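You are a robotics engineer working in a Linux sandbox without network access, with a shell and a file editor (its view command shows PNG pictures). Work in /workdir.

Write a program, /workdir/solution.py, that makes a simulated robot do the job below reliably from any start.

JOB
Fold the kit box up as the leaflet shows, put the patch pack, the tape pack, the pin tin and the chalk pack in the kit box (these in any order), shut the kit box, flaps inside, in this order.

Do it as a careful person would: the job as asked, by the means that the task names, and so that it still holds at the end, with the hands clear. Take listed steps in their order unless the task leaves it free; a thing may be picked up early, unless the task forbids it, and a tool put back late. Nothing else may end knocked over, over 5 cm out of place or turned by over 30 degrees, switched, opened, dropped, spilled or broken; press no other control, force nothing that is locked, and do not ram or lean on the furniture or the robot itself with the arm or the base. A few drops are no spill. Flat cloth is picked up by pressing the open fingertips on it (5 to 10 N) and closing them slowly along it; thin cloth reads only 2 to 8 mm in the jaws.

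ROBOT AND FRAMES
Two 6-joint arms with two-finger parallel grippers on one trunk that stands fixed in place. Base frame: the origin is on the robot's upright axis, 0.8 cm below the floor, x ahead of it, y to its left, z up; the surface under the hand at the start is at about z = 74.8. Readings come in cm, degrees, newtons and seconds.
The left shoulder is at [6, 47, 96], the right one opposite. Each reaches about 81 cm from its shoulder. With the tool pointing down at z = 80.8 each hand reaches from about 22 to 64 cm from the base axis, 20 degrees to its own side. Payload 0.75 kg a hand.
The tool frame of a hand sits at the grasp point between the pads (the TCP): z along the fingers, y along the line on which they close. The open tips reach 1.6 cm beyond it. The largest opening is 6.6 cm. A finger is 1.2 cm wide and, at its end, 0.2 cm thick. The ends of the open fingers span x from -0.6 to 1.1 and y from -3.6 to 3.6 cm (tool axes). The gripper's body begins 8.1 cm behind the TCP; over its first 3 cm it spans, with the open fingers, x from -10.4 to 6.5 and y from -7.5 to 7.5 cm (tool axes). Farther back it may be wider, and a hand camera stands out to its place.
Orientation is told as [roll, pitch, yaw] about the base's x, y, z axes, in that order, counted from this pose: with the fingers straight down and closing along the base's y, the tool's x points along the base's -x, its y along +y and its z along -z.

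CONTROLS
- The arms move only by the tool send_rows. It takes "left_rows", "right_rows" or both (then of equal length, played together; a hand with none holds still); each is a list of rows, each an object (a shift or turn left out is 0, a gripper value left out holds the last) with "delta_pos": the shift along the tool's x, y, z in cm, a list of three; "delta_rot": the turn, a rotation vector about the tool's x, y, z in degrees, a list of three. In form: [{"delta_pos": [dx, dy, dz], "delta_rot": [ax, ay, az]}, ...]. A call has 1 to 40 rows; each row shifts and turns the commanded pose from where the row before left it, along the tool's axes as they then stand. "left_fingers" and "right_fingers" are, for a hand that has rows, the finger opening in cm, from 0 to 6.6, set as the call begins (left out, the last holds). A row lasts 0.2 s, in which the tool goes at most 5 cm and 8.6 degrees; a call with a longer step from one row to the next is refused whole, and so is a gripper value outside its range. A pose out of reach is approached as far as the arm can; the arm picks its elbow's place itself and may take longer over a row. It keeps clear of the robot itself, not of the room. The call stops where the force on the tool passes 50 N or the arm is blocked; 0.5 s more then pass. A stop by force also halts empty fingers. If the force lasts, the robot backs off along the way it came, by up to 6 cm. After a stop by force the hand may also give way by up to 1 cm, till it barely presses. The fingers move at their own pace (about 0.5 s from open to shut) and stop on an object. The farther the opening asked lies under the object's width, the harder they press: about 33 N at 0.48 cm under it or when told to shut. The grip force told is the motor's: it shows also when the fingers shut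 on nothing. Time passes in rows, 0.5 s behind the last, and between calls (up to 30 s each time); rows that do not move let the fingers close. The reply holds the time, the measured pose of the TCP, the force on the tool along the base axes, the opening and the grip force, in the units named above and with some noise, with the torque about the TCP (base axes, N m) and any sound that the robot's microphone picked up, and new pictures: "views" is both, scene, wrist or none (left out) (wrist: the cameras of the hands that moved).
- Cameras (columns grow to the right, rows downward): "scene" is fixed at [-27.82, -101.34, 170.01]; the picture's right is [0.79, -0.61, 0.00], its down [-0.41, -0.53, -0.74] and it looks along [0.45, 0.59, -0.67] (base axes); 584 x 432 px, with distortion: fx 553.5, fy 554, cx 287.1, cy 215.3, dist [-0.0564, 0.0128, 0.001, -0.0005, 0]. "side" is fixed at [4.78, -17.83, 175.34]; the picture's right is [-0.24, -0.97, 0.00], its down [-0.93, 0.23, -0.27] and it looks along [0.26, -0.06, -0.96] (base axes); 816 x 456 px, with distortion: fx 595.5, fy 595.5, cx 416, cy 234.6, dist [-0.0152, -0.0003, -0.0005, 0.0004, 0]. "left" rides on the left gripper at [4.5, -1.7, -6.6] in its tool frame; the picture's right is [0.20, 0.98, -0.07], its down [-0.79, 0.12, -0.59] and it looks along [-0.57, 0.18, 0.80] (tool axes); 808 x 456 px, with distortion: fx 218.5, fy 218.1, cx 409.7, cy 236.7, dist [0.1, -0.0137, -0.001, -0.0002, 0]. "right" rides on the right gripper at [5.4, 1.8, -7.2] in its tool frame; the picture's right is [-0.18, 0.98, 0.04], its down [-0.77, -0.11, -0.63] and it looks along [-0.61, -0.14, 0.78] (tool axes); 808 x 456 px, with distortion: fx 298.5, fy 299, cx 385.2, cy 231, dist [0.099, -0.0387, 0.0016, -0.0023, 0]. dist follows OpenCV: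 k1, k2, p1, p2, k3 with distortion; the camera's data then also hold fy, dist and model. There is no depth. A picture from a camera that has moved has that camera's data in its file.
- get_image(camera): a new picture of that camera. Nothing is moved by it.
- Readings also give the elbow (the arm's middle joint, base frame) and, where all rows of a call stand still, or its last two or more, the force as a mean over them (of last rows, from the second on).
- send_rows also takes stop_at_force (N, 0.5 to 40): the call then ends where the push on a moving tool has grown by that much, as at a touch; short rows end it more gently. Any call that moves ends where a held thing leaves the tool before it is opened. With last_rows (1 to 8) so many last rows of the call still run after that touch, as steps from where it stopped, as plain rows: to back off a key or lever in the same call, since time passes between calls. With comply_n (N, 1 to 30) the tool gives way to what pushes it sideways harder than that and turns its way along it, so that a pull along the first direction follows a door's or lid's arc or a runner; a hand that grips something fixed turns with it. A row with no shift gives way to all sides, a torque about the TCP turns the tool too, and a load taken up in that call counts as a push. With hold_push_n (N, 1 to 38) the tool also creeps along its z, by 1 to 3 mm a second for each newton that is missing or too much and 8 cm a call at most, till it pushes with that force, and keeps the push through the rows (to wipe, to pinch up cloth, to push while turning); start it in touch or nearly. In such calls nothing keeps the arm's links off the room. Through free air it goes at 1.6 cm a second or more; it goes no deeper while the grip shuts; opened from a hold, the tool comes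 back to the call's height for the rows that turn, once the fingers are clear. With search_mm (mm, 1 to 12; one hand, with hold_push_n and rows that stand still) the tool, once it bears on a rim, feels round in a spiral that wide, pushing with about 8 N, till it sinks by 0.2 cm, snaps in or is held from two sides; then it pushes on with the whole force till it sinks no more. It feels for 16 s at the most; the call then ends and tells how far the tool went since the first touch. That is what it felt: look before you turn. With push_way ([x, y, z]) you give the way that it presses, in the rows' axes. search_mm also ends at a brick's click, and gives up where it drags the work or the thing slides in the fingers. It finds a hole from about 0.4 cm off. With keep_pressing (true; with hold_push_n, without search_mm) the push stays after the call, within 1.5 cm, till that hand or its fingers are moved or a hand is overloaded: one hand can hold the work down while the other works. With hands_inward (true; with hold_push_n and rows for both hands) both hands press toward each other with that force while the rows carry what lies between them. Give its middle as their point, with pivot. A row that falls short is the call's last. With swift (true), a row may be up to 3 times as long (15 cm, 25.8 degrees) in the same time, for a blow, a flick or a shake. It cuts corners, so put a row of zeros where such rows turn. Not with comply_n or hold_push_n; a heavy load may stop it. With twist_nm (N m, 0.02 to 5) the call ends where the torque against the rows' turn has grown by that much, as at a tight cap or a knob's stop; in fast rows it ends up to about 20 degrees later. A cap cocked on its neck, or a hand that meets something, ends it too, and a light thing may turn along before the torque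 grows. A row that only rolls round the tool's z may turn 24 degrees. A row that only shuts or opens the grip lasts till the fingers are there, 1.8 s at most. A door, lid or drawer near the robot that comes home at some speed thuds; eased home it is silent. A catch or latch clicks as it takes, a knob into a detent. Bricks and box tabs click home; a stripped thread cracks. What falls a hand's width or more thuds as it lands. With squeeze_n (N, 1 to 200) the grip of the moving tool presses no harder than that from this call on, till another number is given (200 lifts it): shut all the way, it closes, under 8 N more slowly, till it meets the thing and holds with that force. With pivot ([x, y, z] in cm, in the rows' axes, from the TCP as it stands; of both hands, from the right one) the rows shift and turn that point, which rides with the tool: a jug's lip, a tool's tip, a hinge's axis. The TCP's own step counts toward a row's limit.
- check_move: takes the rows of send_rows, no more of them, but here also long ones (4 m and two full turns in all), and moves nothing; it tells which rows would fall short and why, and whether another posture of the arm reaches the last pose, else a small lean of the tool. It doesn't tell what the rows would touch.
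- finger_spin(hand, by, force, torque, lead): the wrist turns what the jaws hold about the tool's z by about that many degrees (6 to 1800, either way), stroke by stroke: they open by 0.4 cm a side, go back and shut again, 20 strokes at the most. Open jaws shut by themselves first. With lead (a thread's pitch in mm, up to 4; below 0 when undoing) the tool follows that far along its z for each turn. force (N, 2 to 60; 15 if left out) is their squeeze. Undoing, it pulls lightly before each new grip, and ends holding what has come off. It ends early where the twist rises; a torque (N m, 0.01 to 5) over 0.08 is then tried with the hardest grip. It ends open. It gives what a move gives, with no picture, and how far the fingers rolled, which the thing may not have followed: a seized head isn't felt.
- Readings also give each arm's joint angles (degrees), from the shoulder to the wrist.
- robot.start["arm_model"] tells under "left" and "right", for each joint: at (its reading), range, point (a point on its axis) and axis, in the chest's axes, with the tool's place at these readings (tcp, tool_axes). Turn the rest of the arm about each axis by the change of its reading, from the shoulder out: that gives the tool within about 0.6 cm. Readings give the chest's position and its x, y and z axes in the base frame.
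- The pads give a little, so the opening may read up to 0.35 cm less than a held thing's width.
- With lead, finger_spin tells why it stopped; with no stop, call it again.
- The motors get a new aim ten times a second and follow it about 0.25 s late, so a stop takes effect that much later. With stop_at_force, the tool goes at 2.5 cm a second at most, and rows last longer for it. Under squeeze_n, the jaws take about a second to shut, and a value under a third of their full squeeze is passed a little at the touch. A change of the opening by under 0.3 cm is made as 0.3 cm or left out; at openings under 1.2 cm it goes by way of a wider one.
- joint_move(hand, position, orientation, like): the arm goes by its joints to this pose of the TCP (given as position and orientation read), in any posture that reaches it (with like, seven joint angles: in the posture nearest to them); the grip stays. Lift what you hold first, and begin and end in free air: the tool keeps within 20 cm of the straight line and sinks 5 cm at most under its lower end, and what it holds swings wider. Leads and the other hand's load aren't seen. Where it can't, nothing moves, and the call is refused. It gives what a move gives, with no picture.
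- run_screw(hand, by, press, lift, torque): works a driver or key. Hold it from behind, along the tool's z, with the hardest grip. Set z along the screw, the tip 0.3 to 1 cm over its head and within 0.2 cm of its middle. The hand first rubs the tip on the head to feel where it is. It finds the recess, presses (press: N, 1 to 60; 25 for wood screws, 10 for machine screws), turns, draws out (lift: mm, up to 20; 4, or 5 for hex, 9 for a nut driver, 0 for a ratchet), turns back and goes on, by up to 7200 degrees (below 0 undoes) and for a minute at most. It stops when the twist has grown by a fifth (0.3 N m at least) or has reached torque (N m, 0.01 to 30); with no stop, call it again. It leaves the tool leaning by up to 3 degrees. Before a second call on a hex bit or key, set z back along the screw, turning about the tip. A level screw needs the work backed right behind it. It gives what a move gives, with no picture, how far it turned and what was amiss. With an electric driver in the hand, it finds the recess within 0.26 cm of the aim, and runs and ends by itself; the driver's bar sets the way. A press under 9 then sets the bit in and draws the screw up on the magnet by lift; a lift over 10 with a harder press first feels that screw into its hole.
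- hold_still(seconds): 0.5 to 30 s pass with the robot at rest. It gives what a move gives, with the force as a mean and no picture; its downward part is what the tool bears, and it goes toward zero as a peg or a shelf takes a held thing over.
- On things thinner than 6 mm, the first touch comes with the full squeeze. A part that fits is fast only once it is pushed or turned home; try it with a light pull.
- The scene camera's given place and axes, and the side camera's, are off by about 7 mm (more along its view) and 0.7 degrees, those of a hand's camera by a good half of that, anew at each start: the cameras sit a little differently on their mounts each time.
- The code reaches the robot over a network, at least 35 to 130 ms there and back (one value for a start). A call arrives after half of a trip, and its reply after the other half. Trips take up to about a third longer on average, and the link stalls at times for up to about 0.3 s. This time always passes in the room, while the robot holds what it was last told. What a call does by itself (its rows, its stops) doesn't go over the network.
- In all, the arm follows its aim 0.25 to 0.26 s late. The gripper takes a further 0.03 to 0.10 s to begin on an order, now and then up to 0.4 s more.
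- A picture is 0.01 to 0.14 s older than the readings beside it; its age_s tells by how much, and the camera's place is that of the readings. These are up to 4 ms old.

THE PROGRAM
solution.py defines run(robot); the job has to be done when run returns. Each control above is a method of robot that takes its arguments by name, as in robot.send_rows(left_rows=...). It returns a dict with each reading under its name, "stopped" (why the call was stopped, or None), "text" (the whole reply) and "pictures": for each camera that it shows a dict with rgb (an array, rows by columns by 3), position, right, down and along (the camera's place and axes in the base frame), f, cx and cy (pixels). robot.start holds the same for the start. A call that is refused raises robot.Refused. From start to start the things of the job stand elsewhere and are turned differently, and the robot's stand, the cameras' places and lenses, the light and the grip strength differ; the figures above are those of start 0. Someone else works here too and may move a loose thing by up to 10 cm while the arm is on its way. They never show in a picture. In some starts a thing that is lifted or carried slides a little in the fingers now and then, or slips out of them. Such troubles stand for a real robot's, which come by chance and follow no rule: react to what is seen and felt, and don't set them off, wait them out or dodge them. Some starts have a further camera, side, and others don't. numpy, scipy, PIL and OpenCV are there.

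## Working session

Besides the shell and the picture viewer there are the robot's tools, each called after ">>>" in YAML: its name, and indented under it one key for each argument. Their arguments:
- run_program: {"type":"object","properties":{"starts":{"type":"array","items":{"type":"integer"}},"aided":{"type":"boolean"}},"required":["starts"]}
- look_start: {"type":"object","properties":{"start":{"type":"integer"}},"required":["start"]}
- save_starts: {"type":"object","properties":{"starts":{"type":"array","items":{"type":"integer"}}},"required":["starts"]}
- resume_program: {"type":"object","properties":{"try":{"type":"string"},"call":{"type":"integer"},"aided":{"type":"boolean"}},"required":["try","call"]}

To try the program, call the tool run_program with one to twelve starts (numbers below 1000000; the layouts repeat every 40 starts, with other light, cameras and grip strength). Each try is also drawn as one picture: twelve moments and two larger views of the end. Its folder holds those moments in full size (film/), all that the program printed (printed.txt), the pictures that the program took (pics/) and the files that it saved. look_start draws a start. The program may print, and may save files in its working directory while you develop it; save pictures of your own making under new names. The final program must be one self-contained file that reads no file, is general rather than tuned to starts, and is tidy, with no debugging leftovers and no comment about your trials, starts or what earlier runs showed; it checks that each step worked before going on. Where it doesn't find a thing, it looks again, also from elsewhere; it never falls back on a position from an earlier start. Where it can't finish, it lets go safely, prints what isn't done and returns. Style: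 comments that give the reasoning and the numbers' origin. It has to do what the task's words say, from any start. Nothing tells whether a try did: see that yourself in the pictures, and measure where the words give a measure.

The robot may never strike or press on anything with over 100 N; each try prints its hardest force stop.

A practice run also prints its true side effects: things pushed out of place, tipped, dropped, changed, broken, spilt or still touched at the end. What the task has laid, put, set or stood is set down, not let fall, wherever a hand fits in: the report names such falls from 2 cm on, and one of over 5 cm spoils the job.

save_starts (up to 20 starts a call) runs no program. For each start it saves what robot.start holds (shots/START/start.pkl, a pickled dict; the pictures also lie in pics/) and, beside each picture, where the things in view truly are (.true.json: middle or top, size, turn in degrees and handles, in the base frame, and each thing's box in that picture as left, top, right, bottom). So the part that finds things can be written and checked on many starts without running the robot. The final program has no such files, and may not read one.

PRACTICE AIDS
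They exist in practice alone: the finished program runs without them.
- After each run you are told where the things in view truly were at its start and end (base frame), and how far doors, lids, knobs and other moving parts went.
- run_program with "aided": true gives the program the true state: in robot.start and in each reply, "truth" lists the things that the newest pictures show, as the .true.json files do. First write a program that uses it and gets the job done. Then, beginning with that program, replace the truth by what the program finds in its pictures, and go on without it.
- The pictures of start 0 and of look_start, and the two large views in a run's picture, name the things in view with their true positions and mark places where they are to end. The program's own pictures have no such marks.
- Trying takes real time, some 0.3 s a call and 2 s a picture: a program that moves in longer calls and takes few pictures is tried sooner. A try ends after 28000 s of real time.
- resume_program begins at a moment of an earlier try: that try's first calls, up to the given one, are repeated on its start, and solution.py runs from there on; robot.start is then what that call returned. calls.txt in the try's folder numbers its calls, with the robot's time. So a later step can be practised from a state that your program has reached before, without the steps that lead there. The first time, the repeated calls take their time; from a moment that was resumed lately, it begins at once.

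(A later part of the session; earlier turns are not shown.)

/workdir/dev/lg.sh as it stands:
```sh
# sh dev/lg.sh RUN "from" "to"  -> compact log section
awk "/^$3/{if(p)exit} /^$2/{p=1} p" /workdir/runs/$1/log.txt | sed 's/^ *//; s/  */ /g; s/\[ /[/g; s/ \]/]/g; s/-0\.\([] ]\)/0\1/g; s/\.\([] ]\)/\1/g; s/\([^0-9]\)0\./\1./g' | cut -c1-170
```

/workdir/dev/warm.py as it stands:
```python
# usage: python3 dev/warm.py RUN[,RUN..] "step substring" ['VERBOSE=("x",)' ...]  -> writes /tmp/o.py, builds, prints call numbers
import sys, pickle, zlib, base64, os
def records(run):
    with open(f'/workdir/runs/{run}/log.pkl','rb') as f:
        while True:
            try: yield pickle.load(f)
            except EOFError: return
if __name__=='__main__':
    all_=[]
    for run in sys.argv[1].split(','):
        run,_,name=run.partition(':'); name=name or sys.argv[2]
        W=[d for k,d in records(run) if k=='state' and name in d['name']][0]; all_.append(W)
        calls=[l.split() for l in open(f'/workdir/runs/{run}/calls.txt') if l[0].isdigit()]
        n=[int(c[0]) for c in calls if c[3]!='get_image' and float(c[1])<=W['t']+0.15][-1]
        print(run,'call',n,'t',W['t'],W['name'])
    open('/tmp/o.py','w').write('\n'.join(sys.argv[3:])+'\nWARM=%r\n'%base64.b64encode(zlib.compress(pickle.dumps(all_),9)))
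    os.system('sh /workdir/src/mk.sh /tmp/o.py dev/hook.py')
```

```bash
cd /workdir; sh dev/lg.sh 086_start125 bringing zzz | head -40; cat dev/pk.py; cat dev/hook.py
```

```text
bringing the lid's wings inside
moving the box to [34.0, -4.0, -37.5]
m r [-8.6 -.1 3.2] e[.1 -.1 -.1] F[2 1 2] w3.41/0 t-.1 
m r [-8.6 -.1 3.2] e[0 -.1 -.1] F[0 0 1] w.18/29 t-.1 
m r [-8.6 -.1 3.2] e[.1 -.1 -.1] F[2 -7 2] w.18/28 t-.2 
m r [-8.6 .1 3.2] e[0 .1 -.1] F[1 -4 2] w2.18/0 t-.1 
m r [-8.6 0 8.9] e[.1 0 -.1] F[0 1 -2] w2.18/0 t-.1 
[2161] look .56 [34.2 -4.1 -36.2] d[.2 -.1 1.3] |
m l [-14 -13.4 16.5] e[0 -.1 .1] F[-1 2 1] w.03/0 t-27.6 
m r [10.1 -11.9 14.7] e[.1 0 .1] F[3 5 -1] w.00/22 t-22.6 l [-10.1 -12 14.5] e[-.1 -.1 -.1] F[-4 4 0] w.00/0 t-27.4 
m r [8.9 -12 14.6] e[1.1 -.1 -.1] F[11 3 1] w.00/22 t-22.7 l [-8.2 -12 14.6] e[-.4 -.1 -.1] F[-12 5 1] w.00/0 t-27.2 ba=51 li=38 nw=84
m r [5.1 8.2 8.2] e[-2.7 .1 .2] F[-2 -9 4] w.00/22 t-23.3 l [-7.5 8.4 8.1] e[.3 .3 .1] F[0 -1 2] w.00/0 t-27.9 ba=81 li=49 nw=60
w r [5.1 8.2 8.2] e[-2.7 .1 .2] F[-1 -7 2] w.00/22 t-23.3 l [-7.5 8.4 8.1] e[.3 .3 .1] F[1 -1 2] w.00/0 t-27.9 
m r [12.2 8 7.8] e[.2 -.1 -.1] F[-2 -8 1] w.00/23 t-22.4 l [-12 8.1 7.9] e[0 0 -.1] F[4 -2 -2] w.03/0 t-27.5 ba=66 li=42
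m l [-12.1 2.2 9.8] e[-.1 0 -.2] F[1 0 -4] w.03/0 t-27.5 
m r [12.2 2 9.9] e[.2 -.1 -.1] F[0 1 -2] w.00/23 t-22.5 ba=63 li=39
[2212] look .09 [38.3 -2.5 -36.7] d[.6 -3.2 -.4] ba=54(48) li=90(35) tu=104(102) fw=84(59) nw=56(60) |
[2227] look .11 [35.9 0 -31.6] d[-1.8 -.7 4.6] ba=91(48) li=59(35) tu=100(102) fw=88(59) nw=56(60) |
[2227] look6 .14 [40.2 -2.9 -31.8] d[2.5 -3.7 4.4] ba=94(48) li=53(35) tu=64(102) fw=88(59) nw=63(60) |
[2227] look13 .12 [33.1 -7.3 -32] d[-4.7 -8 4.3] ba=91(48) li=87(35) tu=80(102) fw=88(59) nw=64(60) |
[2262] look6 .10 [40.4 -2.1 -34.9] d[2.7 -2.8 1.4] ba=86(48) li=71(35) tu=45(102) fw=87(59) nw=89(60) |
[2262] look13 .76 [43.6 7.9 -31.8] d[5.9 7.2 4.5] ba=46(48) li=37(35) tu=101(102) fw=60(59) nw=62(60) |
[2262] look20 .76 [43.6 7.9 -31.8] d[5.9 7.2 4.5] ba=46(48) li=37(35) tu=101(102) fw=60(59) nw=62(60) |
moving the box to [34.0, -4.0, -37.5]
the box seems to have been moved
m l [-8.7 0 11] e[0 0 0] F[1 -1 -3] w3.41/0 t.2 
[2311] look .75 [43.7 7.9 -31.8] d[0 0 0] ba=47(48) li=36(35) tu=102(102) fw=59(59) nw=59(60) |
moving the box to [34.0, -4.0, -37.5]
m l [-8.7 0 3.3] e[-.1 0 0] F[0 1 2] w3.59/0 t.2 
m l [-8.8 .1 3.1] e[-.1 .1 -.2] F[-1 0 1] w.18/27 t.2 
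m l [-8.7 .5 3.1] e[-.1 .5 -.2] F[-4 3 2] w.18/27 t.5 
m l [-8.8 0 3.1] e[-.2 0 -.2] F[-2 2 2] w2.18/0 t.2 
m l [-8.6 -.1 9] e[.1 -.1 0] F[1 -1 -3] w2.18/0 t.3 
[2344] look .52 [34.4 -3.5 -36.4] d[.4 .5 1.1] |
m l [-13.9 -12.9 16.6] e[.1 -.1 .1] F[-1 2 1] w.00/22 t-27.7 
m r [10.1 -11.3 14.7] e[.1 0 0] F[3 5 -2] w.00/22 t-22.7 l [-10 -11.4 14.7] e[0 -.1 -.1] F[-3 4 -1] w.00/22 t-27.2 
m r [8.9 -11.4 14.6] e[1.1 -.1 -.1] F[13 2 0] w.00/22 t-22.4 l [-8.1 -11.5 14.6] e[-.3 -.2 -.1] F[-11 2 2] w.00/22 t-27.1 ba=52 li=40 nw=82
m r [5.2 8.5 7.6] e[-2.6 .1 .5] F[-1 -10 6] w.00/23 t-23.1 l [-7.5 8.4 7.3] e[.3 .1 .2] F[1 -2 2] w.00/22 t-27.9 ba=79 li=51 fw=57 nw=57
w r [5.2 8.4 7.4] e[-2.6 .1 .3] F[-1 -9 4] w.00/22 t-23.1 l [-7.5 8.5 7.3] e[.3 .1 .2] F[0 0 2] w.00/23 t-27.9 
m r [12.1 8.2 6.9] e[.1 -.1 -.2] F[-3 -8 1] w.00/22 t-22.6 l [-12.1 8.3 7.1] e[-.1 0 0] F[4 -2 -1] w.00/23 t-27.8 ba=63 li=40
# peek pictures (side/scene) between two sim times: python3 dev/pk.py RUN t0 t1 [cols] [every]
import sys,glob,json,os,numpy as np
from PIL import Image,ImageDraw
sys.path.insert(0,'/workdir/dev')
from warm import records
run,t0,t1=sys.argv[1],float(sys.argv[2]),float(sys.argv[3]); cols=int((sys.argv[4:] or [3])[0]); ev=int((sys.argv[5:] or [1])[0])
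calls=[l.split() for l in open(f'/workdir/runs/{run}/calls.txt') if l[0].isdigit()]
T=[float(c[1]) for c in calls if c[3]=='get_image']
F=sorted([f for f in glob.glob(f'/workdir/runs/{run}/pics/*_s*.png')],key=lambda f:int(os.path.basename(f).split('_')[0]))
n=min(len(T),len(F)); P=[(t,f) for t,f in zip(T[-n:],F[-n:]) if t0<=t<=t1][::ev]
c=[d['box'] for k,d in records(run) if k=='state' and d['t']<=t1][-1]; c=np.array([*c['place'][:2],c['table']+6])
for k,d in records(run):
    if k in('look','near') and d['t']<=t0+10: c[:2]=d['before'][0][:2]
W=400; M=Image.new('RGB',(W*cols,W*-(-len(P)//cols)))
for i,(t,f) in enumerate(P):
    J=json.load(open(f[:-3]+'json')); v=c-J['position']; z=v@J['along']; u=J['cx']+J['f']*(v@J['right'])/z; w=J['cy']+J['f']*(v@J['down'])/z; r=J['f']*22/z
    im=Image.open(f).convert('RGB').crop((int(u-r),int(w-r),int(u+r),int(w+r))).resize((W,W),Image.LANCZOS); ImageDraw.Draw(im).text((3,3),str(t),fill=(255,255,0)); M.paste(im,(i%cols*W,i//cols*W))
M.save('/workdir/pics/m.png'); print(len(T),len(F),[t for t,f in P])


# ======== dev hook
import pickle, time, zlib, base64, os, traceback
np.set_printoptions(precision=1, suppress=True, linewidth=200)
USE_TRUTH = globals().get('USE_TRUTH', False)
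VERBOSE = globals().get('VERBOSE', ())
WARM = globals().get('WARM')
FINE = globals().get('FINE', ())
STOP_AFTER = globals().get('STOP_AFTER')
_print = print
def print(*a):
    with open('log.txt', 'a') as f: _print(*a, file=f)
    if str(a[0]).startswith(('Stopped', 'The ', 'sim ', 'Crash')): _print(*[str(x)[:420 if str(a[0]) == 'Crash' else 130] for x in a])
TN = {'front': 'front wall', 'rim': 'wall top', 'inner': 'inner wall', 'back': 'back wall', 'lid': 'lid', 'tuck': 'lid flap'}
for a, b in (('far', 'left'), ('near', 'right')):
    TN.update({a + ' side': b + ' side', a + ' front ear': b + ' front ear', a + ' back ear': b + ' back ear', a + ' wing': b + ' lid wing'})
def short(n): return ''.join(w[0] for w in n.split()) if ' ' in n else n[:2]
TRUTH, LOG, LAST = {}, {}, {}
def true_angles(): return {n: TRUTH['kit box ' + t]['now'] for n, t in TN.items() if 'kit box ' + t in TRUTH}
def dump(kind, data):
    with open('log.pkl', 'ab') as f: pickle.dump((kind, data), f)
def packed_views(views):
    return [dict({k: v for k, v in w.__dict__.items() if k in ('q', 'focal', 'centre')}, arm=w.arm.hand, rgb=cv2.imencode('.png', w.rgb)[1], clear=cv2.imencode('.png', w.clear)[1]) for w in views]
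def arms_state(job): return {h: (a.offset, a.mount, list(a.mat_colours)) for h, a in job.drive.arms.items()}
_take = Drive.take
def take(self, reply):
    _take(self, reply); TRUTH.update({t['name']: dict(t, t=reply['t']) for t in reply.get('truth') or []})
    for l in reply['text'].split('\n'):
        if l.startswith('heard'): print('   [%d] %s' % (reply['t'], l))
        if 'out of reach' in l: print('   [%d] %s' % (reply['t'], l[:600]), *[(h[0], np.degrees(self.joints(h)).round(), 'aim', np.degrees(self.arms[h].q).round()) for h in HANDS])
Drive.take = take
def peek(job):
    if 'truth' in job.drive.robot.start or TRUTH:
        for cam in [c for c in ('side', 'scene') if c in LOG.get('cams', ('scene',))][:2 if job.left_to_do and any(v in job.left_to_do[0].name for v in FINE) else 1]:
            r = job.drive.robot.get_image(camera=cam)
            TRUTH.update({t['name']: dict(t, t=job.drive.reply['t']) for t in r.get('truth') or []})
def changed():
    A = true_angles(); s = ' '.join('%s=%d' % (short(n), v) for n, v in A.items() if abs(v - LAST.get(n, 0)) > 2.5)
    LAST.update({n: v for n, v in A.items() if abs(v - LAST.get(n, 0)) > 2.5}); return s
_move, _wait = Drive.move_both, Drive.wait
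def report(d, tag, hands):
    job = LOG['job']
    if job.left_to_do and job.pilot.at_work:
        if any(v in job.left_to_do[0].name for v in VERBOSE): peek(job)
        B = job.box.pose()[1]
        print('     ', tag, *['%s %s e%s F%s w%.2f/%d t%.1f' % (h[0], job.box.to_box(d.at(h)[0]), (d.at(h)[0] - d.aim(h)[0]) @ B, np.round(np.array(d.reply[h + '_wrist_force']) @ B).astype(int), d.opening(h), d.reply[h + '_gripper_force'], np.degrees(np.arcsin(d.at(h)[1][2, 1]))) for h in hands], changed())
def move_both(self, paths, *a, **k):
    n = len(next(iter(paths.values()))); fine = LOG['job'].left_to_do and any(v in LOG['job'].left_to_do[0].name for v in FINE) and n < 9
    for part in [{h: p[i:i + 1] for h, p in paths.items()} for i in range(n)] if fine and n else [paths]:
        _move(self, part, *a, **k); LOG['hands'] = list(paths); report(self, 'm', paths)
def wait(self, s): _wait(self, s); report(self, 'w', LOG['hands'])
Drive.move_both, Drive.wait = move_both, wait
_track = track
def track(views, box, scans, reach):
    job = LOG['job']; before = (box.place.copy(), dict(box.angles), box.table); creases = [n for s in scans for n in s]
    if reach < 3:
        peek(job)
        dump('look', dict(views=packed_views(views), arms=arms_state(job), before=before, creases=creases, truth=dict(TRUTH), t=job.drive.reply['t'], step=job.left_to_do[0].name if job.left_to_do else 'end', things={n: tuple(t) for n, t in job.scene.things.items()}))
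    A = true_angles(); share = _track(views, box, scans, reach)
    fresh = lambda n: '' if TRUTH['kit box ' + TN[n]]['t'] > job.drive.reply['t'] - 12 else '?'
    print('   [%d] look%s %.2f %s d%s' % (job.drive.reply['t'], '' if reach < 3 else reach, share, box.place, box.place - before[0]), *['%s=%d%s' % (short(n), box.angles[n], '(%d%s)' % (A[n], fresh(n)) if n in A else '') for n in creases], '|', *[c for c in changed().split() if c.split('=')[0] not in map(short, creases)])
    return share
_find = Scene.find
def find(self, views, *a, **k):
    job = LOG['job']; before = {n: tuple(t) for n, t in self.things.items()}; r = _find(self, views, *a, **k)
    print('   find', a, k, r, *[(n[:2], t.middle[:2], round(t.heading), round(float(t.length), 1), round(float(t.width), 1), 'd', (t.middle - before[n][0])[:2] if n in before else None) for n, t in self.things.items() if a and n == a[0]])
    if 1: dump('find', dict(args=(a, k), views=packed_views(views), arms=arms_state(job), before=(self.box.place.copy(), dict(self.box.angles), self.box.table), things=before, truth=dict(TRUTH), t=job.drive.reply['t']))
    return r
Scene.find = find
_cal = calibrate
def calibrate(*a):
    r = _cal(*a); print('   calibrate %.2f' % r); return r
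_was = seems_moved
def seems_moved(view, box):
    job = LOG['job']; dump('near', dict(views=packed_views([view]), arms=arms_state(job), before=(box.place.copy(), dict(box.angles), box.table), truth=dict(TRUTH), t=job.drive.reply['t'], step=job.left_to_do[0].name))
    return _was(view, box)
def save_state(job):
    S = job.scene; room = dict(S.room.__dict__); room['distance'] = np.packbits(room['distance'] <= 0), room['distance'].shape
    dump('state', dict(t=job.drive.reply['t'], left=[x.name for x in job.left_to_do], name=job.left_to_do[0].name, arms={h: a.__dict__ for h, a in job.drive.arms.items()}, box=S.box.__dict__, things={n: tuple(t) for n, t in S.things.items()}, packed={n: tuple(t) for n, t in S.packed.items()}, room=room, cams=LOG['cams'], reply={k: v for k, v in job.drive.reply.items() if k not in ('pictures', 'truth')}))
def load_scene(S, W):
    S.box.__dict__.update(W['box']); S.things = {n: Thing(*t) for n, t in W['things'].items()}
    S.packed = {n: Thing(*t) for n, t in W['packed'].items()}; S.room = Room.__new__(Room); S.room.__dict__.update(W['room']); bits, shape = S.room.distance; solid = np.unpackbits(bits)[:np.prod(shape)].reshape(shape) > 0
    S.room.distance = np.float32(ndimage.distance_transform_edt(~solid) - ndimage.distance_transform_edt(solid))
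_carry = Job.carry_out
def carry_out(self, step):
    save_state(self); _carry(self, step)
    if STOP_AFTER and STOP_AFTER in step.name: self.left_to_do.pop(0); save_state(self); raise GeneratorExit('dev stop')
Job.carry_out = carry_out
_init = Job.__init__
def init(self, robot):
    LOG['job'] = self; LOG['cams'] = list(robot.start.get('pictures') or ())
    if not WARM or robot.start['t'] < 1: return _init(self, robot)
    W = min(pickle.loads(zlib.decompress(base64.b64decode(WARM))), key=lambda w: sum(norm(np.subtract(w['reply'][h + '_position'], robot.start[h + '_position'])) for h in HANDS)); LOG['cams'] = W['cams']
    Arm.__init__ = lambda s, hand, reply: s.__dict__.update({'shut': False, **W['arms'][hand]})
    _init(self, robot); self.drive.reply = W['reply']; load_scene(self.scene, W); self.left_to_do = STEPS[[s.name for s in STEPS].index(W['name']):] if type(W['left']) is int else [s for n in W['left'] for s in STEPS if s.name == n]
    def survey(): self.planner = Planner(self.scene, self.left_to_do)
    self.survey = survey
Job.__init__ = init
_job_run = Job.run
def job_run(self):
    try: _job_run(self)
    except Setback: raise
    except Exception: print(traceback.format_exc()); print('Crash', traceback.format_exc()[-400:]); raise
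Job.run = job_run
_run = run
def run(robot):
    t0 = time.time()
    try: _run(robot)
    except GeneratorExit as e: print(e)
    except Exception: print(traceback.format_exc()); print('Crash', traceback.format_exc()[-400:])
    print('sim %d real %d' % (LOG['job'].drive.reply['t'], time.time() - t0))
```

```bash
cd /workdir; cat src/p1.py
```

```text
"""Fold the kit box, pack the four things and shut the lid with its flaps inside.

Lengths are in cm, angles in degrees (joint vectors in radians), forces in N.
A pose is (point, axes); a hand's point lies midway between its fingertips.

The box frame has its origin on the table under the middle of the floor panel,
Y towards the front wall and X towards the side wall that is farther from the robot.

Three properties of the card shape every step:
  * A crease keeps about 0.6 of the largest angle it was held at, so a panel that
    has to stand upright is bent to about 150 degrees first.
  * Card edges stick on the fingers (friction about 1.3), so a finger follows the
    arc of the panel that it moves and is never meant to slide on it.
  * The blank slides under a fraction of a newton, so a finger always holds it down.
"""
from collections import namedtuple
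from functools import cached_property
from itertools import combinations, product

import cv2
import numpy as np
from scipy import ndimage
from scipy.spatial import cKDTree
from scipy.spatial.distance import cdist
from scipy.spatial.transform import Rotation

HANDS = ("left", "right")
EX, EY, UP = np.eye(3)
OPEN = 6.6


class Setback(Exception):
    """A step did not go as it should; it can be tried again after a new look."""


# ---------------------------------------------------------------- geometry

def cos(degrees):
    return np.cos(np.radians(degrees))


def sin(degrees):
    return np.sin(np.radians(degrees))


def norm(v):
    return np.linalg.norm(v, axis=-1)


def unit(v):
    v = np.asarray(v, float)
    return v / (norm(v)[..., None] + 1e-12)


def other(hand):
    return HANDS[hand == "left"]


def about(index, radians):
    """Rotation matrices about the x, y or z axis (index 0, 1, 2), for any array of angles."""
    i, j = (index + 1) % 3, (index + 2) % 3
    R = np.zeros(np.shape(radians) + (3, 3))
    R[..., index, index] = 1
    R[..., i, i] = R[..., j, j] = np.cos(radians)
    R[..., j, i] = np.sin(radians)
    R[..., i, j] = -R[..., j, i]
    return R


def turn(axis, degrees):
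    return cv2.Rodrigues(np.radians(degrees) * np.asarray(axis, float))[0]


def frame(z, y):
    """Tool axes with the fingers along z, closing as nearly as possible along y."""
    z = unit(z)
    y = unit(y - z * np.dot(y, z))
    return np.column_stack([np.cross(y, z), y, z])


def turn_between(a, b):
    """Rotation vector from pose a to pose b, in a's axes and in degrees."""
    return np.degrees(Rotation.from_matrix(a[1].T @ b[1]).as_rotvec())


def blend(a, b, t):
    return a[0] + (b[0] - a[0]) * t, a[1] @ turn(turn_between(a, b), t)


def steps_between(a, b, shift, degrees):
    return max(1, int(np.ceil(max(norm(b[0] - a[0]) / shift, norm(turn_between(a, b)) / degrees))))


def shifted(pose, by):
    return pose[0] + by, pose[1]


def wrapped(degrees, period=360):
    return (degrees + period / 2) % period - period / 2


# ---------------------------------------------------------------- the arms

# Link geometry, as robot.start["arm_model"] gives it.
SHOULDER = {"left": np.array([6.0, 47.0, 96.0]), "right": np.array([6.0, -47.0, 96.0])}
UPPER_ARM, FOREARM, WRIST_TO_TIP, TCP_TO_TIP = 30.585, 30.0, 21.63, 1.65
UPPER_ARM_CRANK = np.radians(11.23)
FLANGE = np.array([[0, 0, 1.0], [0, 1, 0], [-1, 0, 0]])
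POINTING_DOWN = np.diag([-1.0, 1.0, -1.0])
READING_SIGN = {"left": np.array([-1, 1, 1, -1, 1, -1]), "right": np.ones(6)}

# Working range of the joints: a little inside their limits, the hand 20 cm or more from its shoulder,
# and the wrist bent by 12 degrees or more, since its two rolls swing wildly when it is straight.
JOINT_LOW = np.array([-100, -95, 5, -110, 12, -172])
JOINT_HIGH = np.array([100, 68, 152, 110, 123, 172])

# How far each joint trails its command, identified from commanded against read angles:
# degrees per N m of outer load, degrees per N m of own weight, and the friction band.
JOINT_GIVE = np.array([0.8, 0.15, 0.12, 0.85, 0.32, 3.5])
JOINT_SAG = np.array([0, -0.152, -0.114, -0.75, -0.3, 0])
JOINT_BAND = np.array([0.1, 0.166, 0.38, 0.18, 0.23, 0.2])
JOINT_BAND_PER_LOAD = np.array([0, 0.094, 0, 0, 0, 0])

# Spheres (x, y, z, radius; tool axes, from the fingertips) that cover the gripper's body:
# finger rail, bracket on the -x side, camera on the +x side, motor and wrist.
BODY = np.array([
    (0, 5.5, -11.5, 2.2), (0, -5.5, -11.5, 2.2), (0, 2.2, -12, 2.7), (0, -2.2, -12, 2.7),
    (-8.7, 0, -13.3, 2.9), (-5, 0, -14, 2.3), (5, 1.4, -8.8, 1.5), (5, -1.4, -8.8, 1.5),
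    (3, 0, -11.5, 2.0), (0, 0, -16.5, 3.2), (0, 0, -21.6, 3.6)])


def hand_spheres(opening):
    """BODY followed by spheres along the two tapered fingers."""
    fingers = [(0, side * (opening / 2 + out), z, radius) for side in (1, -1)
               for out, z, radius in ((0.9, -8, 1.9), (0.7, -5, 1.7), (0.3, -2, 0.9))]
    return np.vstack([BODY, fingers])


def carried_by(pose, points):
    """Points given in the axes of a pose (or of an array of poses), in the outer frame."""
    return pose[0][..., None, :] + points[..., :3] @ np.swapaxes(pose[1], -1, -2)


def chain(hand, q):
    """The hand's pose, and a point on each joint's axis with that axis."""
    waist = about(2, q[0])
    elbow = SHOULDER[hand] + (waist @ about(1, q[1] + UPPER_ARM_CRANK))[:, 2] * UPPER_ARM
    forearm = waist @ about(1, q[1] + q[2] - np.pi / 2)
    wrist = elbow + forearm[:, 0] * FOREARM
    rolled = forearm @ about(0, q[3])
    axes = rolled @ about(1, q[4]) @ about(0, q[5]) @ FLANGE
    points = np.array([SHOULDER[hand], SHOULDER[hand], elbow, wrist, wrist, wrist])
    lines = np.array([UP, waist[:, 1], waist[:, 1], forearm[:, 0], rolled[:, 1], axes[:, 2]])
    return (wrist + axes[:, 2] * WRIST_TO_TIP, axes), points, lines


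def forward(hand, q):
    return chain(hand, q)[0]


def inverse(hand, pose):
    """Joint angles for a pose (or an array of poses), and the room left in cm.

    The room is negative out of reach; 4 degrees to a joint's limit count as 1 cm.
    """
    point, axes = pose
    wrist = point - axes[..., 2] * WRIST_TO_TIP - SHOULDER[hand]
    out, span = norm(wrist[..., :2]), norm(wrist)
    waist = np.arctan2(wrist[..., 1], wrist[..., 0])
    corner = (UPPER_ARM ** 2 + span ** 2 - FOREARM ** 2) / (2 * UPPER_ARM * span)
    lean = np.arctan2(out, wrist[..., 2]) - np.arccos(np.clip(corner, -1, 1))
    dip = np.arctan2(UPPER_ARM * np.cos(lean) - wrist[..., 2], out - UPPER_ARM * np.sin(lean))
    M = about(1, -dip) @ about(2, -waist) @ axes @ FLANGE.T
    shoulder = lean - UPPER_ARM_CRANK
    q = np.stack([waist, shoulder, dip - shoulder + np.pi / 2,
                  np.arctan2(M[..., 1, 0], -M[..., 2, 0]), np.arccos(np.clip(M[..., 0, 0], -1, 1)),
                  np.arctan2(M[..., 0, 1], M[..., 0, 2])], axis=-1)
    to_limits = np.minimum(np.degrees(q) - JOINT_LOW, JOINT_HIGH - np.degrees(q)).min(axis=-1)
    return q, np.minimum(to_limits / 4, UPPER_ARM + FOREARM - 0.6 - span)


def weight_torques(pose, points, lines):
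    """Torque (N m) of the arm's own weight about each joint, from three lumped masses."""
    lumps = ((1, 0.8, 0.3 * points[1] + 0.7 * points[2]),
             (2, 0.75, 0.4 * points[2] + 0.6 * points[3]),
             (5, 0.75, points[3] + pose[1] @ [-1, 0, 8]))
    torques = np.zeros(6)
    for last, mass, centre in lumps:
        torques[:last + 1] += force_torques(centre, -UP * mass * 9.81, points, lines)[:last + 1]
    return torques


def force_torques(at, force, points, lines):
    return np.sum(np.cross((at - points) / 100, force) * lines, axis=1)


def read_pose(reply, hand):
    axes = Rotation.from_euler("xyz", reply[hand + "_orientation"], degrees=True).as_matrix()
    axes = axes @ POINTING_DOWN
    return reply[hand + "_position"] + axes[:, 2] * TCP_TO_TIP, axes


def tool_centre(pose):
    return shifted(pose, -pose[1][:, 2] * TCP_TO_TIP)


class Arm:
    """One arm's calibration, and the command that makes its soft joints end up at their aim."""

    def __init__(self, hand, reply):
        self.hand = hand
        self.offset = np.zeros(6)            # true joint angles minus read ones
        self.mount = camera_mount(reply, hand)
        self.mat_colours = []                # the mat as this arm's camera has shown it so far
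        self.sent = read_pose(reply, hand)   # the pose that the robot was last told
        self.q = inverse(hand, self.sent)[0]  # the joint readings aimed at
        self.way = np.zeros(6)               # direction in which each joint last moved
        self.trim = np.zeros(6)              # degrees added after a look at the readings
        self.force = np.zeros(3)             # force that the fingertips are to exert
        self.shut = False                    # whether the fingers were last told to shut

    def pose(self):
        return forward(self.hand, self.q + self.offset)

    def solve(self, pose):
        q, room = inverse(self.hand, pose)
        if room < -0.5:
            raise Setback(f"a pose is out of the {self.hand} hand's reach")
        return q - self.offset

    def command_for(self, q):
        """Aim at q and return the pose to send: q plus sag, friction band and load."""
        change = np.degrees(q - self.q)
        self.q = q
        if not self.force[2]:   # on the table, a jump across the band would change the push by 15 N
            self.way = np.clip(self.way + change / 0.1, -1, 1)
        self.trim *= np.exp(-np.abs(change).max() / 15)
        pose, points, lines = chain(self.hand, q)
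        weight = weight_torques(pose, points, lines)
        lag = (JOINT_SAG * weight + self.way * (JOINT_BAND + JOINT_BAND_PER_LOAD * np.abs(weight))
               + JOINT_GIVE * force_torques(pose[0], self.force, points, lines) + self.trim)
        return forward(self.hand, q + np.radians(lag))


class Drive:
    """Moves both hands through true poses, and keeps the latest readings."""

    def __init__(self, robot):
        self.robot = robot
        self.reply = robot.start
        self.arms = {hand: Arm(hand, robot.start) for hand in HANDS}
        self.clicks = 0

    def aim(self, hand):
        return self.arms[hand].pose()

    def joints(self, hand):
        return inverse(hand, read_pose(self.reply, hand))[0]

    def at(self, hand):
        return forward(hand, self.joints(hand) + self.arms[hand].offset)

    def opening(self, hand):
        return self.reply[hand + "_opening"]

    def push(self, hand):
        return self.reply[hand + "_wrist_force"][2]

    def take(self, reply):
        self.reply = reply
        self.clicks += sum(line.count("click") for line in reply["text"].split("\n")
                           if line.startswith("heard"))

    def wait(self, seconds):
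        self.take(self.robot.hold_still(seconds=seconds))

    def play(self, tracks, **options):
        """Run joint tracks of equal length, cut into rows of legal size and calls of 40."""
        rows = {hand: [] for hand in tracks}
        for hand, arm in self.arms.items():
            arm.shut = options.get(hand + "_fingers", not arm.shut) == 0
        for qs in zip(*tracks.values()):
            legs = {hand: (self.arms[hand].sent, self.arms[hand].command_for(q))
                    for hand, q in zip(tracks, qs)}
            count = max(steps_between(a, b, 4.5, 8.4) for a, b in legs.values())
            for hand, (a, b) in legs.items():
                poses = [tool_centre(blend(a, b, i / count)) for i in range(count + 1)]
                rows[hand] += [{"delta_pos": (p[1].T @ (n[0] - p[0])).tolist(),
                                "delta_rot": turn_between(p, n).tolist()}
                               for p, n in zip(poses, poses[1:])]
                self.arms[hand].sent = b
        for first in range(0, max(map(len, rows.values())), 40):
            part = {hand + "_rows": rows[hand][first:first + 40] for hand in tracks}
            self.take(self.robot.send_rows(**part, **options))
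            if self.reply["stopped"]:
                return self.after_stop(tracks, options)
            if "out of reach" in self.reply["text"]:   # the robot has dropped the rows that were left
                for hand in tracks:
                    self.start_from_readings(hand)
                    self.resend(hand)
                raise Setback("a move fell short")

    def after_stop(self, tracks, options):
        """The robot takes card between half-open jaws for a held thing; then the move just goes on."""
        aims = {hand: (arm.q, arm.force) for hand, arm in self.arms.items()}
        for hand in HANDS:
            self.start_from_readings(hand)
        why = self.reply["stopped"]
        if "left the tool" not in why or any(self.arms[hand].shut for hand in HANDS if hand + " hand" in why):
            raise Setback(f"the move was {why}")
        leader = next(iter(tracks))
        left = len(tracks[leader]) - norm(tracks[leader] - self.joints(leader)).argmin()
        for hand, (_, force) in aims.items():
            self.arms[hand].force = force
        self.play({hand: tracks.get(hand, [aims[hand][0]] * left)[-left:] for hand in HANDS}, **options)

    def start_from_readings(self, hand):
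        """After a stop the robot holds the pose that it has got to."""
        arm = self.arms[hand]
        arm.force, arm.way, arm.trim = np.zeros(3), np.zeros(6), np.zeros(6)
        arm.q = self.joints(hand)
        arm.sent = arm.command_for(arm.q)

    def move_both(self, paths, step=2.5, degrees=6.5, still=0, **options):
        """Go straight through lists of poses, at most step cm and so many degrees a row."""
        paths = {hand: [self.aim(hand)] + path for hand, path in paths.items()}
        tracks = {hand: [] for hand in paths}
        for legs in zip(*(zip(path, path[1:]) for path in paths.values())):
            count = max(steps_between(a, b, step, degrees) for a, b in legs)
            for hand, (a, b) in zip(paths, legs):
                tracks[hand] += [self.arms[hand].solve(blend(a, b, (i + 1) / count))
                                 for i in range(count)]
        self.play({hand: track + track[-1:] * still for hand, track in tracks.items()}, **options)

    def move(self, hand, *poses, fingers=None, **options):
        if fingers is not None:
            options[hand + "_fingers"] = float(np.clip(fingers, 0, OPEN))
        self.move_both({hand: list(poses) or [self.aim(hand)]}, **options)

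    def rise(self, hand, height, **options):
        """Take the load off the fingertips, then go straight up as far as the arm reaches."""
        self.arms[hand].force = np.zeros(3)
        poses = [shifted(self.aim(hand), UP * h) for h in np.linspace(0, height, 5)]
        self.move(hand, *[p for p in poses if inverse(hand, p)[1] > -0.5], step=4, **options)

    def settle(self, hand, most=1.2):
        """Read what the lag model has missed, so that the next move makes up for it."""
        arm = self.arms[hand]
        miss = norm(self.at(hand)[0] - arm.pose()[0])
        if miss > most:
            raise Setback(f"the {hand} hand is held {miss:.1f} cm off its aim")
        arm.trim += 0.7 * np.degrees(arm.q - self.joints(hand))

    def keep_push(self, hand, newtons):
        """Correct the downward push of the next move by what the last reading lacks."""
        force = self.arms[hand].force
        force[2] = np.clip(force[2] - 0.7 * (newtons - self.push(hand)), -2 * newtons, 0)

    def press(self, hand, pose, newtons):
        """From just above a surface: line up, touch down and bear on it."""
        self.move(hand, shifted(pose, UP * 0.7))
        self.settle(hand)
        self.move(hand, pose, step=0.35)
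        self.arms[hand].force = -UP * 0.7 * newtons
        for _ in range(4):
            self.move(hand)
            if self.push(hand) > 0.85 * newtons:
                return
            self.keep_push(hand, newtons)
        if self.push(hand) < 0.5 * newtons:
            raise Setback(f"the {hand} hand found nothing to press on")

    def resend(self, hand):
        """Rows are relative, so tell the robot the absolute pose again whenever it is safe."""
        arm = self.arms[hand]
        point, axes = tool_centre(arm.sent)
        angles = Rotation.from_matrix(axes @ POINTING_DOWN).as_euler("xyz", degrees=True)
        posture = np.insert(np.degrees(arm.q) * READING_SIGN[hand], 2, 0)
        try:
            self.take(self.robot.joint_move(
                hand=hand, position=point.tolist(), orientation=angles.tolist(), like=posture.tolist()))
        except self.robot.Refused:
            pass
        if norm(self.at(hand)[0] - arm.pose()[0]) > 2.5:
            self.start_from_readings(hand)
            raise Setback(f"the {hand} hand did not get where it was sent")
```

```bash
cd /workdir; for r in 136 142 151 156 158; do echo "== $r"; sh dev/lg.sh 086_start$r bringing shutting | grep -E '^[mw] r .* l \[|^m l \[-1[12]' | sed 's/ w[0-9.]*\/[0-9]* t[-0-9.]*//g' | head -12; done; sed -n 1,60p src/p2.py
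```

```text
== 136
m r [9.9 -12.3 14.6] e[-.1 -.1 0] F[3 3 -1] l [-10 -12.3 14.4] e[0 0 -.2] F[-3 4 0] 
m r [8.3 -12.2 14.7] e[.5 0 .1] F[10 3 0] l [-8 -12.2 14.4] e[-.2 0 -.2] F[-11 5 0] fw=96 nw=101
m r [8.2 8.2 8.1] e[.4 .1 .1] F[4 -6 1] l [-7.9 8.1 7.8] e[-.1 0 -.2] F[-4 0 2] li=58 nw=95
w r [8.2 8.3 8] e[.4 .1 .1] F[4 -6 0] l [-7.9 8.1 7.8] e[-.1 0 -.2] F[-5 0 2] 
m r [12.1 8.3 8] e[.1 .2 0] F[-3 -6 2] l [-11.9 8.2 8] e[.1 0 0] F[4 -2 0] fw=62
m l [-12.1 2.1 10] e[-.1 0 .1] F[1 0 -3] 
m r [10.1 -13.1 14.5] e[.1 0 0] F[4 3 0] l [-10.1 -13.1 14.3] e[-.1 0 -.1] F[-3 5 0] 
m r [8.4 -13.2 14.4] e[.6 -.1 0] F[9 4 0] l [-7.9 -13.1 14.4] e[-.1 0 0] F[-11 5 1] fw=96 nw=101
m r [8.2 8.4 7.2] e[.4 .1 .2] F[4 -6 2] l [-7.9 8.3 7] e[-.1 0 -.1] F[-5 0 1] li=62 fw=93 nw=97
w r [8.3 8.4 7.2] e[.5 .1 .1] F[5 -5 0] l [-7.9 8.4 6.9] e[-.1 .1 -.2] F[-7 1 2] 
m r [12 8.3 7] e[0 0 0] F[-3 -6 1] l [-11.8 8.3 7] e[.2 0 -.1] F[4 -2 -2] fw=84 nw=84
m l [-12 2.2 9] e[0 -.1 -.1] F[1 -1 -3] 
== 142
m r [10.1 -12.3 14.7] e[.1 0 0] F[4 4 -1] l [-10.1 -12.3 14.6] e[-.1 0 -.1] F[-4 4 0] 
m r [8.3 -12.3 14.7] e[.5 0 -.1] F[9 3 0] l [-8.1 -12.4 14.6] e[-.3 -.1 -.2] F[-11 5 0] fw=99 nw=101
m r [7.9 8.2 8] e[.1 .1 0] F[3 -7 2] l [-8.1 7.9 7.9] e[-.3 -.2 -.1] F[-3 0 3] li=59 fw=94 nw=98
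w r [7.9 8.2 8] e[.1 .1 0] F[4 -6 1] l [-8.1 7.9 7.9] e[-.3 -.2 -.1] F[-3 -2 2] 
m r [12 8.1 7.9] e[0 0 -.1] F[-2 -6 0] l [-12.2 8.3 7.8] e[-.2 .1 -.2] F[3 -1 -2] fw=83 nw=83
m l [-12.2 2.1 9.9] e[-.2 0 -.1] F[1 -1 -4] 
== 151
m r [10 -11.9 14.6] e[0 0 0] F[3 4 0] l [-10.1 -11.9 14.4] e[-.1 .1 -.1] F[-4 4 -1] 
m r [8.1 -12 14.5] e[.3 0 -.1] F[9 4 0] l [-8 -12 14.4] e[-.2 -.1 -.2] F[-9 4 0] ba=45 fw=103 nw=99
m r [8.2 7.9 7.8] e[.4 -.2 -.2] F[5 -6 1] l [-7.8 8.1 8.1] e[0 -.1 .1] F[-5 0 4] li=58 fw=95 nw=95
w r [8.2 7.9 7.8] e[.4 -.2 -.2] F[4 -7 2] l [-7.8 8.1 8.1] e[0 -.1 .1] F[-4 -1 3] 
m r [11.9 8 7.7] e[-.1 -.2 -.3] F[-3 -8 0] l [-12 8.3 8] e[0 .2 0] F[4 -2 -2] fw=87 nw=87
m l [-12.1 2.3 9.9] e[-.1 .1 -.1] F[-1 0 -3] 
== 156
m r [10 -11.8 14.5] e[0 0 -.1] F[2 4 -1] l [-10.1 -11.7 14.4] e[-.1 0 -.2] F[-4 4 0] 
m r [8 -11.9 14.5] e[.2 -.1 -.1] F[7 4 -2] l [-7.8 -11.5 14.4] e[0 .3 -.2] F[-9 4 0] fw=101 nw=99
m r [7.8 8.1 8] e[0 -.1 0] F[3 -5 1] l [-7.9 8 7.9] e[-.1 -.1 -.1] F[-5 -2 1] ba=4 li=29 nw=105
w r [7.8 8.1 8] e[0 0 0] F[4 -6 1] l [-7.9 8.1 7.9] e[-.1 -.1 -.1] F[-5 -1 2] 
m r [11.9 8.1 7.9] e[-.1 0 -.1] F[-2 -6 1] l [-11.9 8.2 7.9] e[.1 .1 -.1] F[4 -2 -2] fw=62 nw=65
m l [-12 2.2 9.9] e[0 .1 -.1] F[1 1 -2] 
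== 158
m r [10.1 -12.1 14.7] e[.1 0 0] F[2 4 -1] l [-10.1 -11.9 14.5] e[-.1 .1 -.2] F[-4 4 0] 
m r [8.6 -12.1 14.7] e[.8 -.1 0] F[9 4 0] l [-7.9 -11.7 14.5] e[-.1 .3 -.2] F[-12 5 0] ba=50 li=36 nw=86
m r [4.9 8.4 8.4] e[-2.9 .2 .4] F[-2 -8 4] l [-7.4 8.4 8.2] e[.4 .3 .2] F[2 0 2] ba=85 li=57 fw=36
w r [4.9 8.4 8.4] e[-2.9 .3 .4] F[-1 -8 3] l [-7.4 8.5 8.2] e[.4 .3 .2] F[1 -2 2] 
m r [11.9 8 8] e[-.1 -.1 0] F[-2 -8 0] l [-12 8.1 8] e[0 -.1 0] F[3 -1 -3] ba=53 li=38 fw=44 nw=62
m l [-12.1 2.1 9.9] e[-.1 0 -.1] F[0 0 -3] 
m r [10.1 -11.2 14.8] e[.1 0 -.1] F[3 3 -2] l [-10.2 -11.1 14.7] e[-.2 .2 -.2] F[-4 4 0] fw=48
m r [6.4 -11.1 14.8] e[-1.4 .1 0] F[2 5 -2] l [-7 -10 14.9] e[.8 1.2 0] F[-4 5 -1] ba=56
m r [4.8 8.5 7.2] e[-3 .2 .1] F[-1 -9 2] l [-7.4 8.7 7.4] e[.4 .4 .3] F[1 -1 2] ba=72 li=47 nw=53
w r [4.8 8.5 7.1] e[-3 .2 0] F[-2 -7 1] l [-7.5 8.7 7.4] e[.3 .4 .3] F[1 -1 1] ba=62 li=41
m r [11.8 8.3 7] e[-.2 0 -.1] F[-1 -3 1] l [-12 8.4 7.1] e[0 .1 0] F[4 -2 -2] ba=48 li=36
m l [-12.2 2.3 9.1] e[-.2 0 0] F[0 0 -4] 
# ---------------------------------------------------------------- the box

CARD = 0.3   # thickness; every crease turns about the middle of it
WALL = 5.3   # height of all four walls

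# A panel hangs on its parent by a crease that lies `at` cm from the middle in direction
# `out`. The outlines are the die-cut of the flat blank, measured in top views.
Panel = namedtuple("Panel", "parent out at width outline")


def die_cut():
    def mirrored(*half):
        return list(half) + [(-x, y) for x, y in half[::-1]]

    panels = {
        "floor": Panel(None, EY, 0, 0, mirrored((8.65, -8.16), (8.65, 8.16))),
        "front": Panel("floor", EY, 8.16, WALL, mirrored((8.7, 8.16), (8.7, 13.46))),
        "rim": Panel("front", EY, 13.46, 0.68, mirrored((8.4, 13.46), (8.4, 14.14))),
        "inner": Panel("rim", EY, 14.14, 5.06, mirrored((8.4, 14.14), (8.05, 19.2))),
        "back": Panel("floor", -EY, 8.16, WALL, mirrored((8.55, -13.45), (8.55, -8.16))),
        "lid": Panel("back", -EY, 13.45, 15.35, mirrored((8.2, -28.8), (8.2, -13.45))),
        "tuck": Panel("lid", -EY, 28.8, 4.5, mirrored((6.5, -33.3), (7.6, -28.8)))}
    ear = [(8.95, 7.85), (13.75, 7.85), (13.75, 11.9), (12.7, 13.8), (8.95, 13.8)]
    wing = [(8.2, -14.1), (9.0, -14.4), (10.2, -15.4), (11.5, -17.1), (12.6, -19.0),
            (12.6, -26.4), (8.2, -28.1)]
    side = [(8.65, -7.85), (13.95, -7.85), (13.95, 7.85), (8.65, 7.85)]
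    tab = [(3.1, 19.2), (6.4, 19.2), (6.3, 19.5), (3.2, 19.5)]
    for name, s in (("far", 1), ("near", -1)):
        wall = name + " side"
        panels[wall] = Panel("floor", s * EX, 8.65, WALL, np.multiply(side, (s, 1)))
        panels[name + " front ear"] = Panel(wall, EY, 7.81, 6.0, np.multiply(ear, (s, 1)))
        panels[name + " back ear"] = Panel(wall, -EY, 7.81, 6.0, np.multiply(ear, (s, -1)))
        panels[name + " wing"] = Panel("lid", s * EX, 8.2, 4.4, np.multiply(wing, (s, 1)))
        panels[name + " tab"] = Panel("inner", EY, 19.2, 0.3, np.multiply(tab, (s, 1)))
    return panels


PANELS = die_cut()


def hangs_on(name, creases):
    """Whether a panel moves with one of these creases."""
    return name is not None and (name in creases or hangs_on(PANELS[name].parent, creases))


def panel_sides(outline):
    """Start, end and outward normal of each side of a convex outline."""
    starts = np.column_stack([outline, np.zeros(len(outline))])
    ends = np.roll(starts, -1, axis=0)
    normals = unit(np.cross(ends - starts, UP))
    outward = np.sign(np.sum(normals * (starts - starts.mean(axis=0)), axis=1))
    return starts, ends, normals * outward[:, None]


SIDES = [panel_sides(panel.outline) for panel in PANELS.values()]


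def edge_samples(spacing=0.7):
    """Along both faces of every panel's rim: panel number, point, rim normal, face normal."""
    rows = []
```

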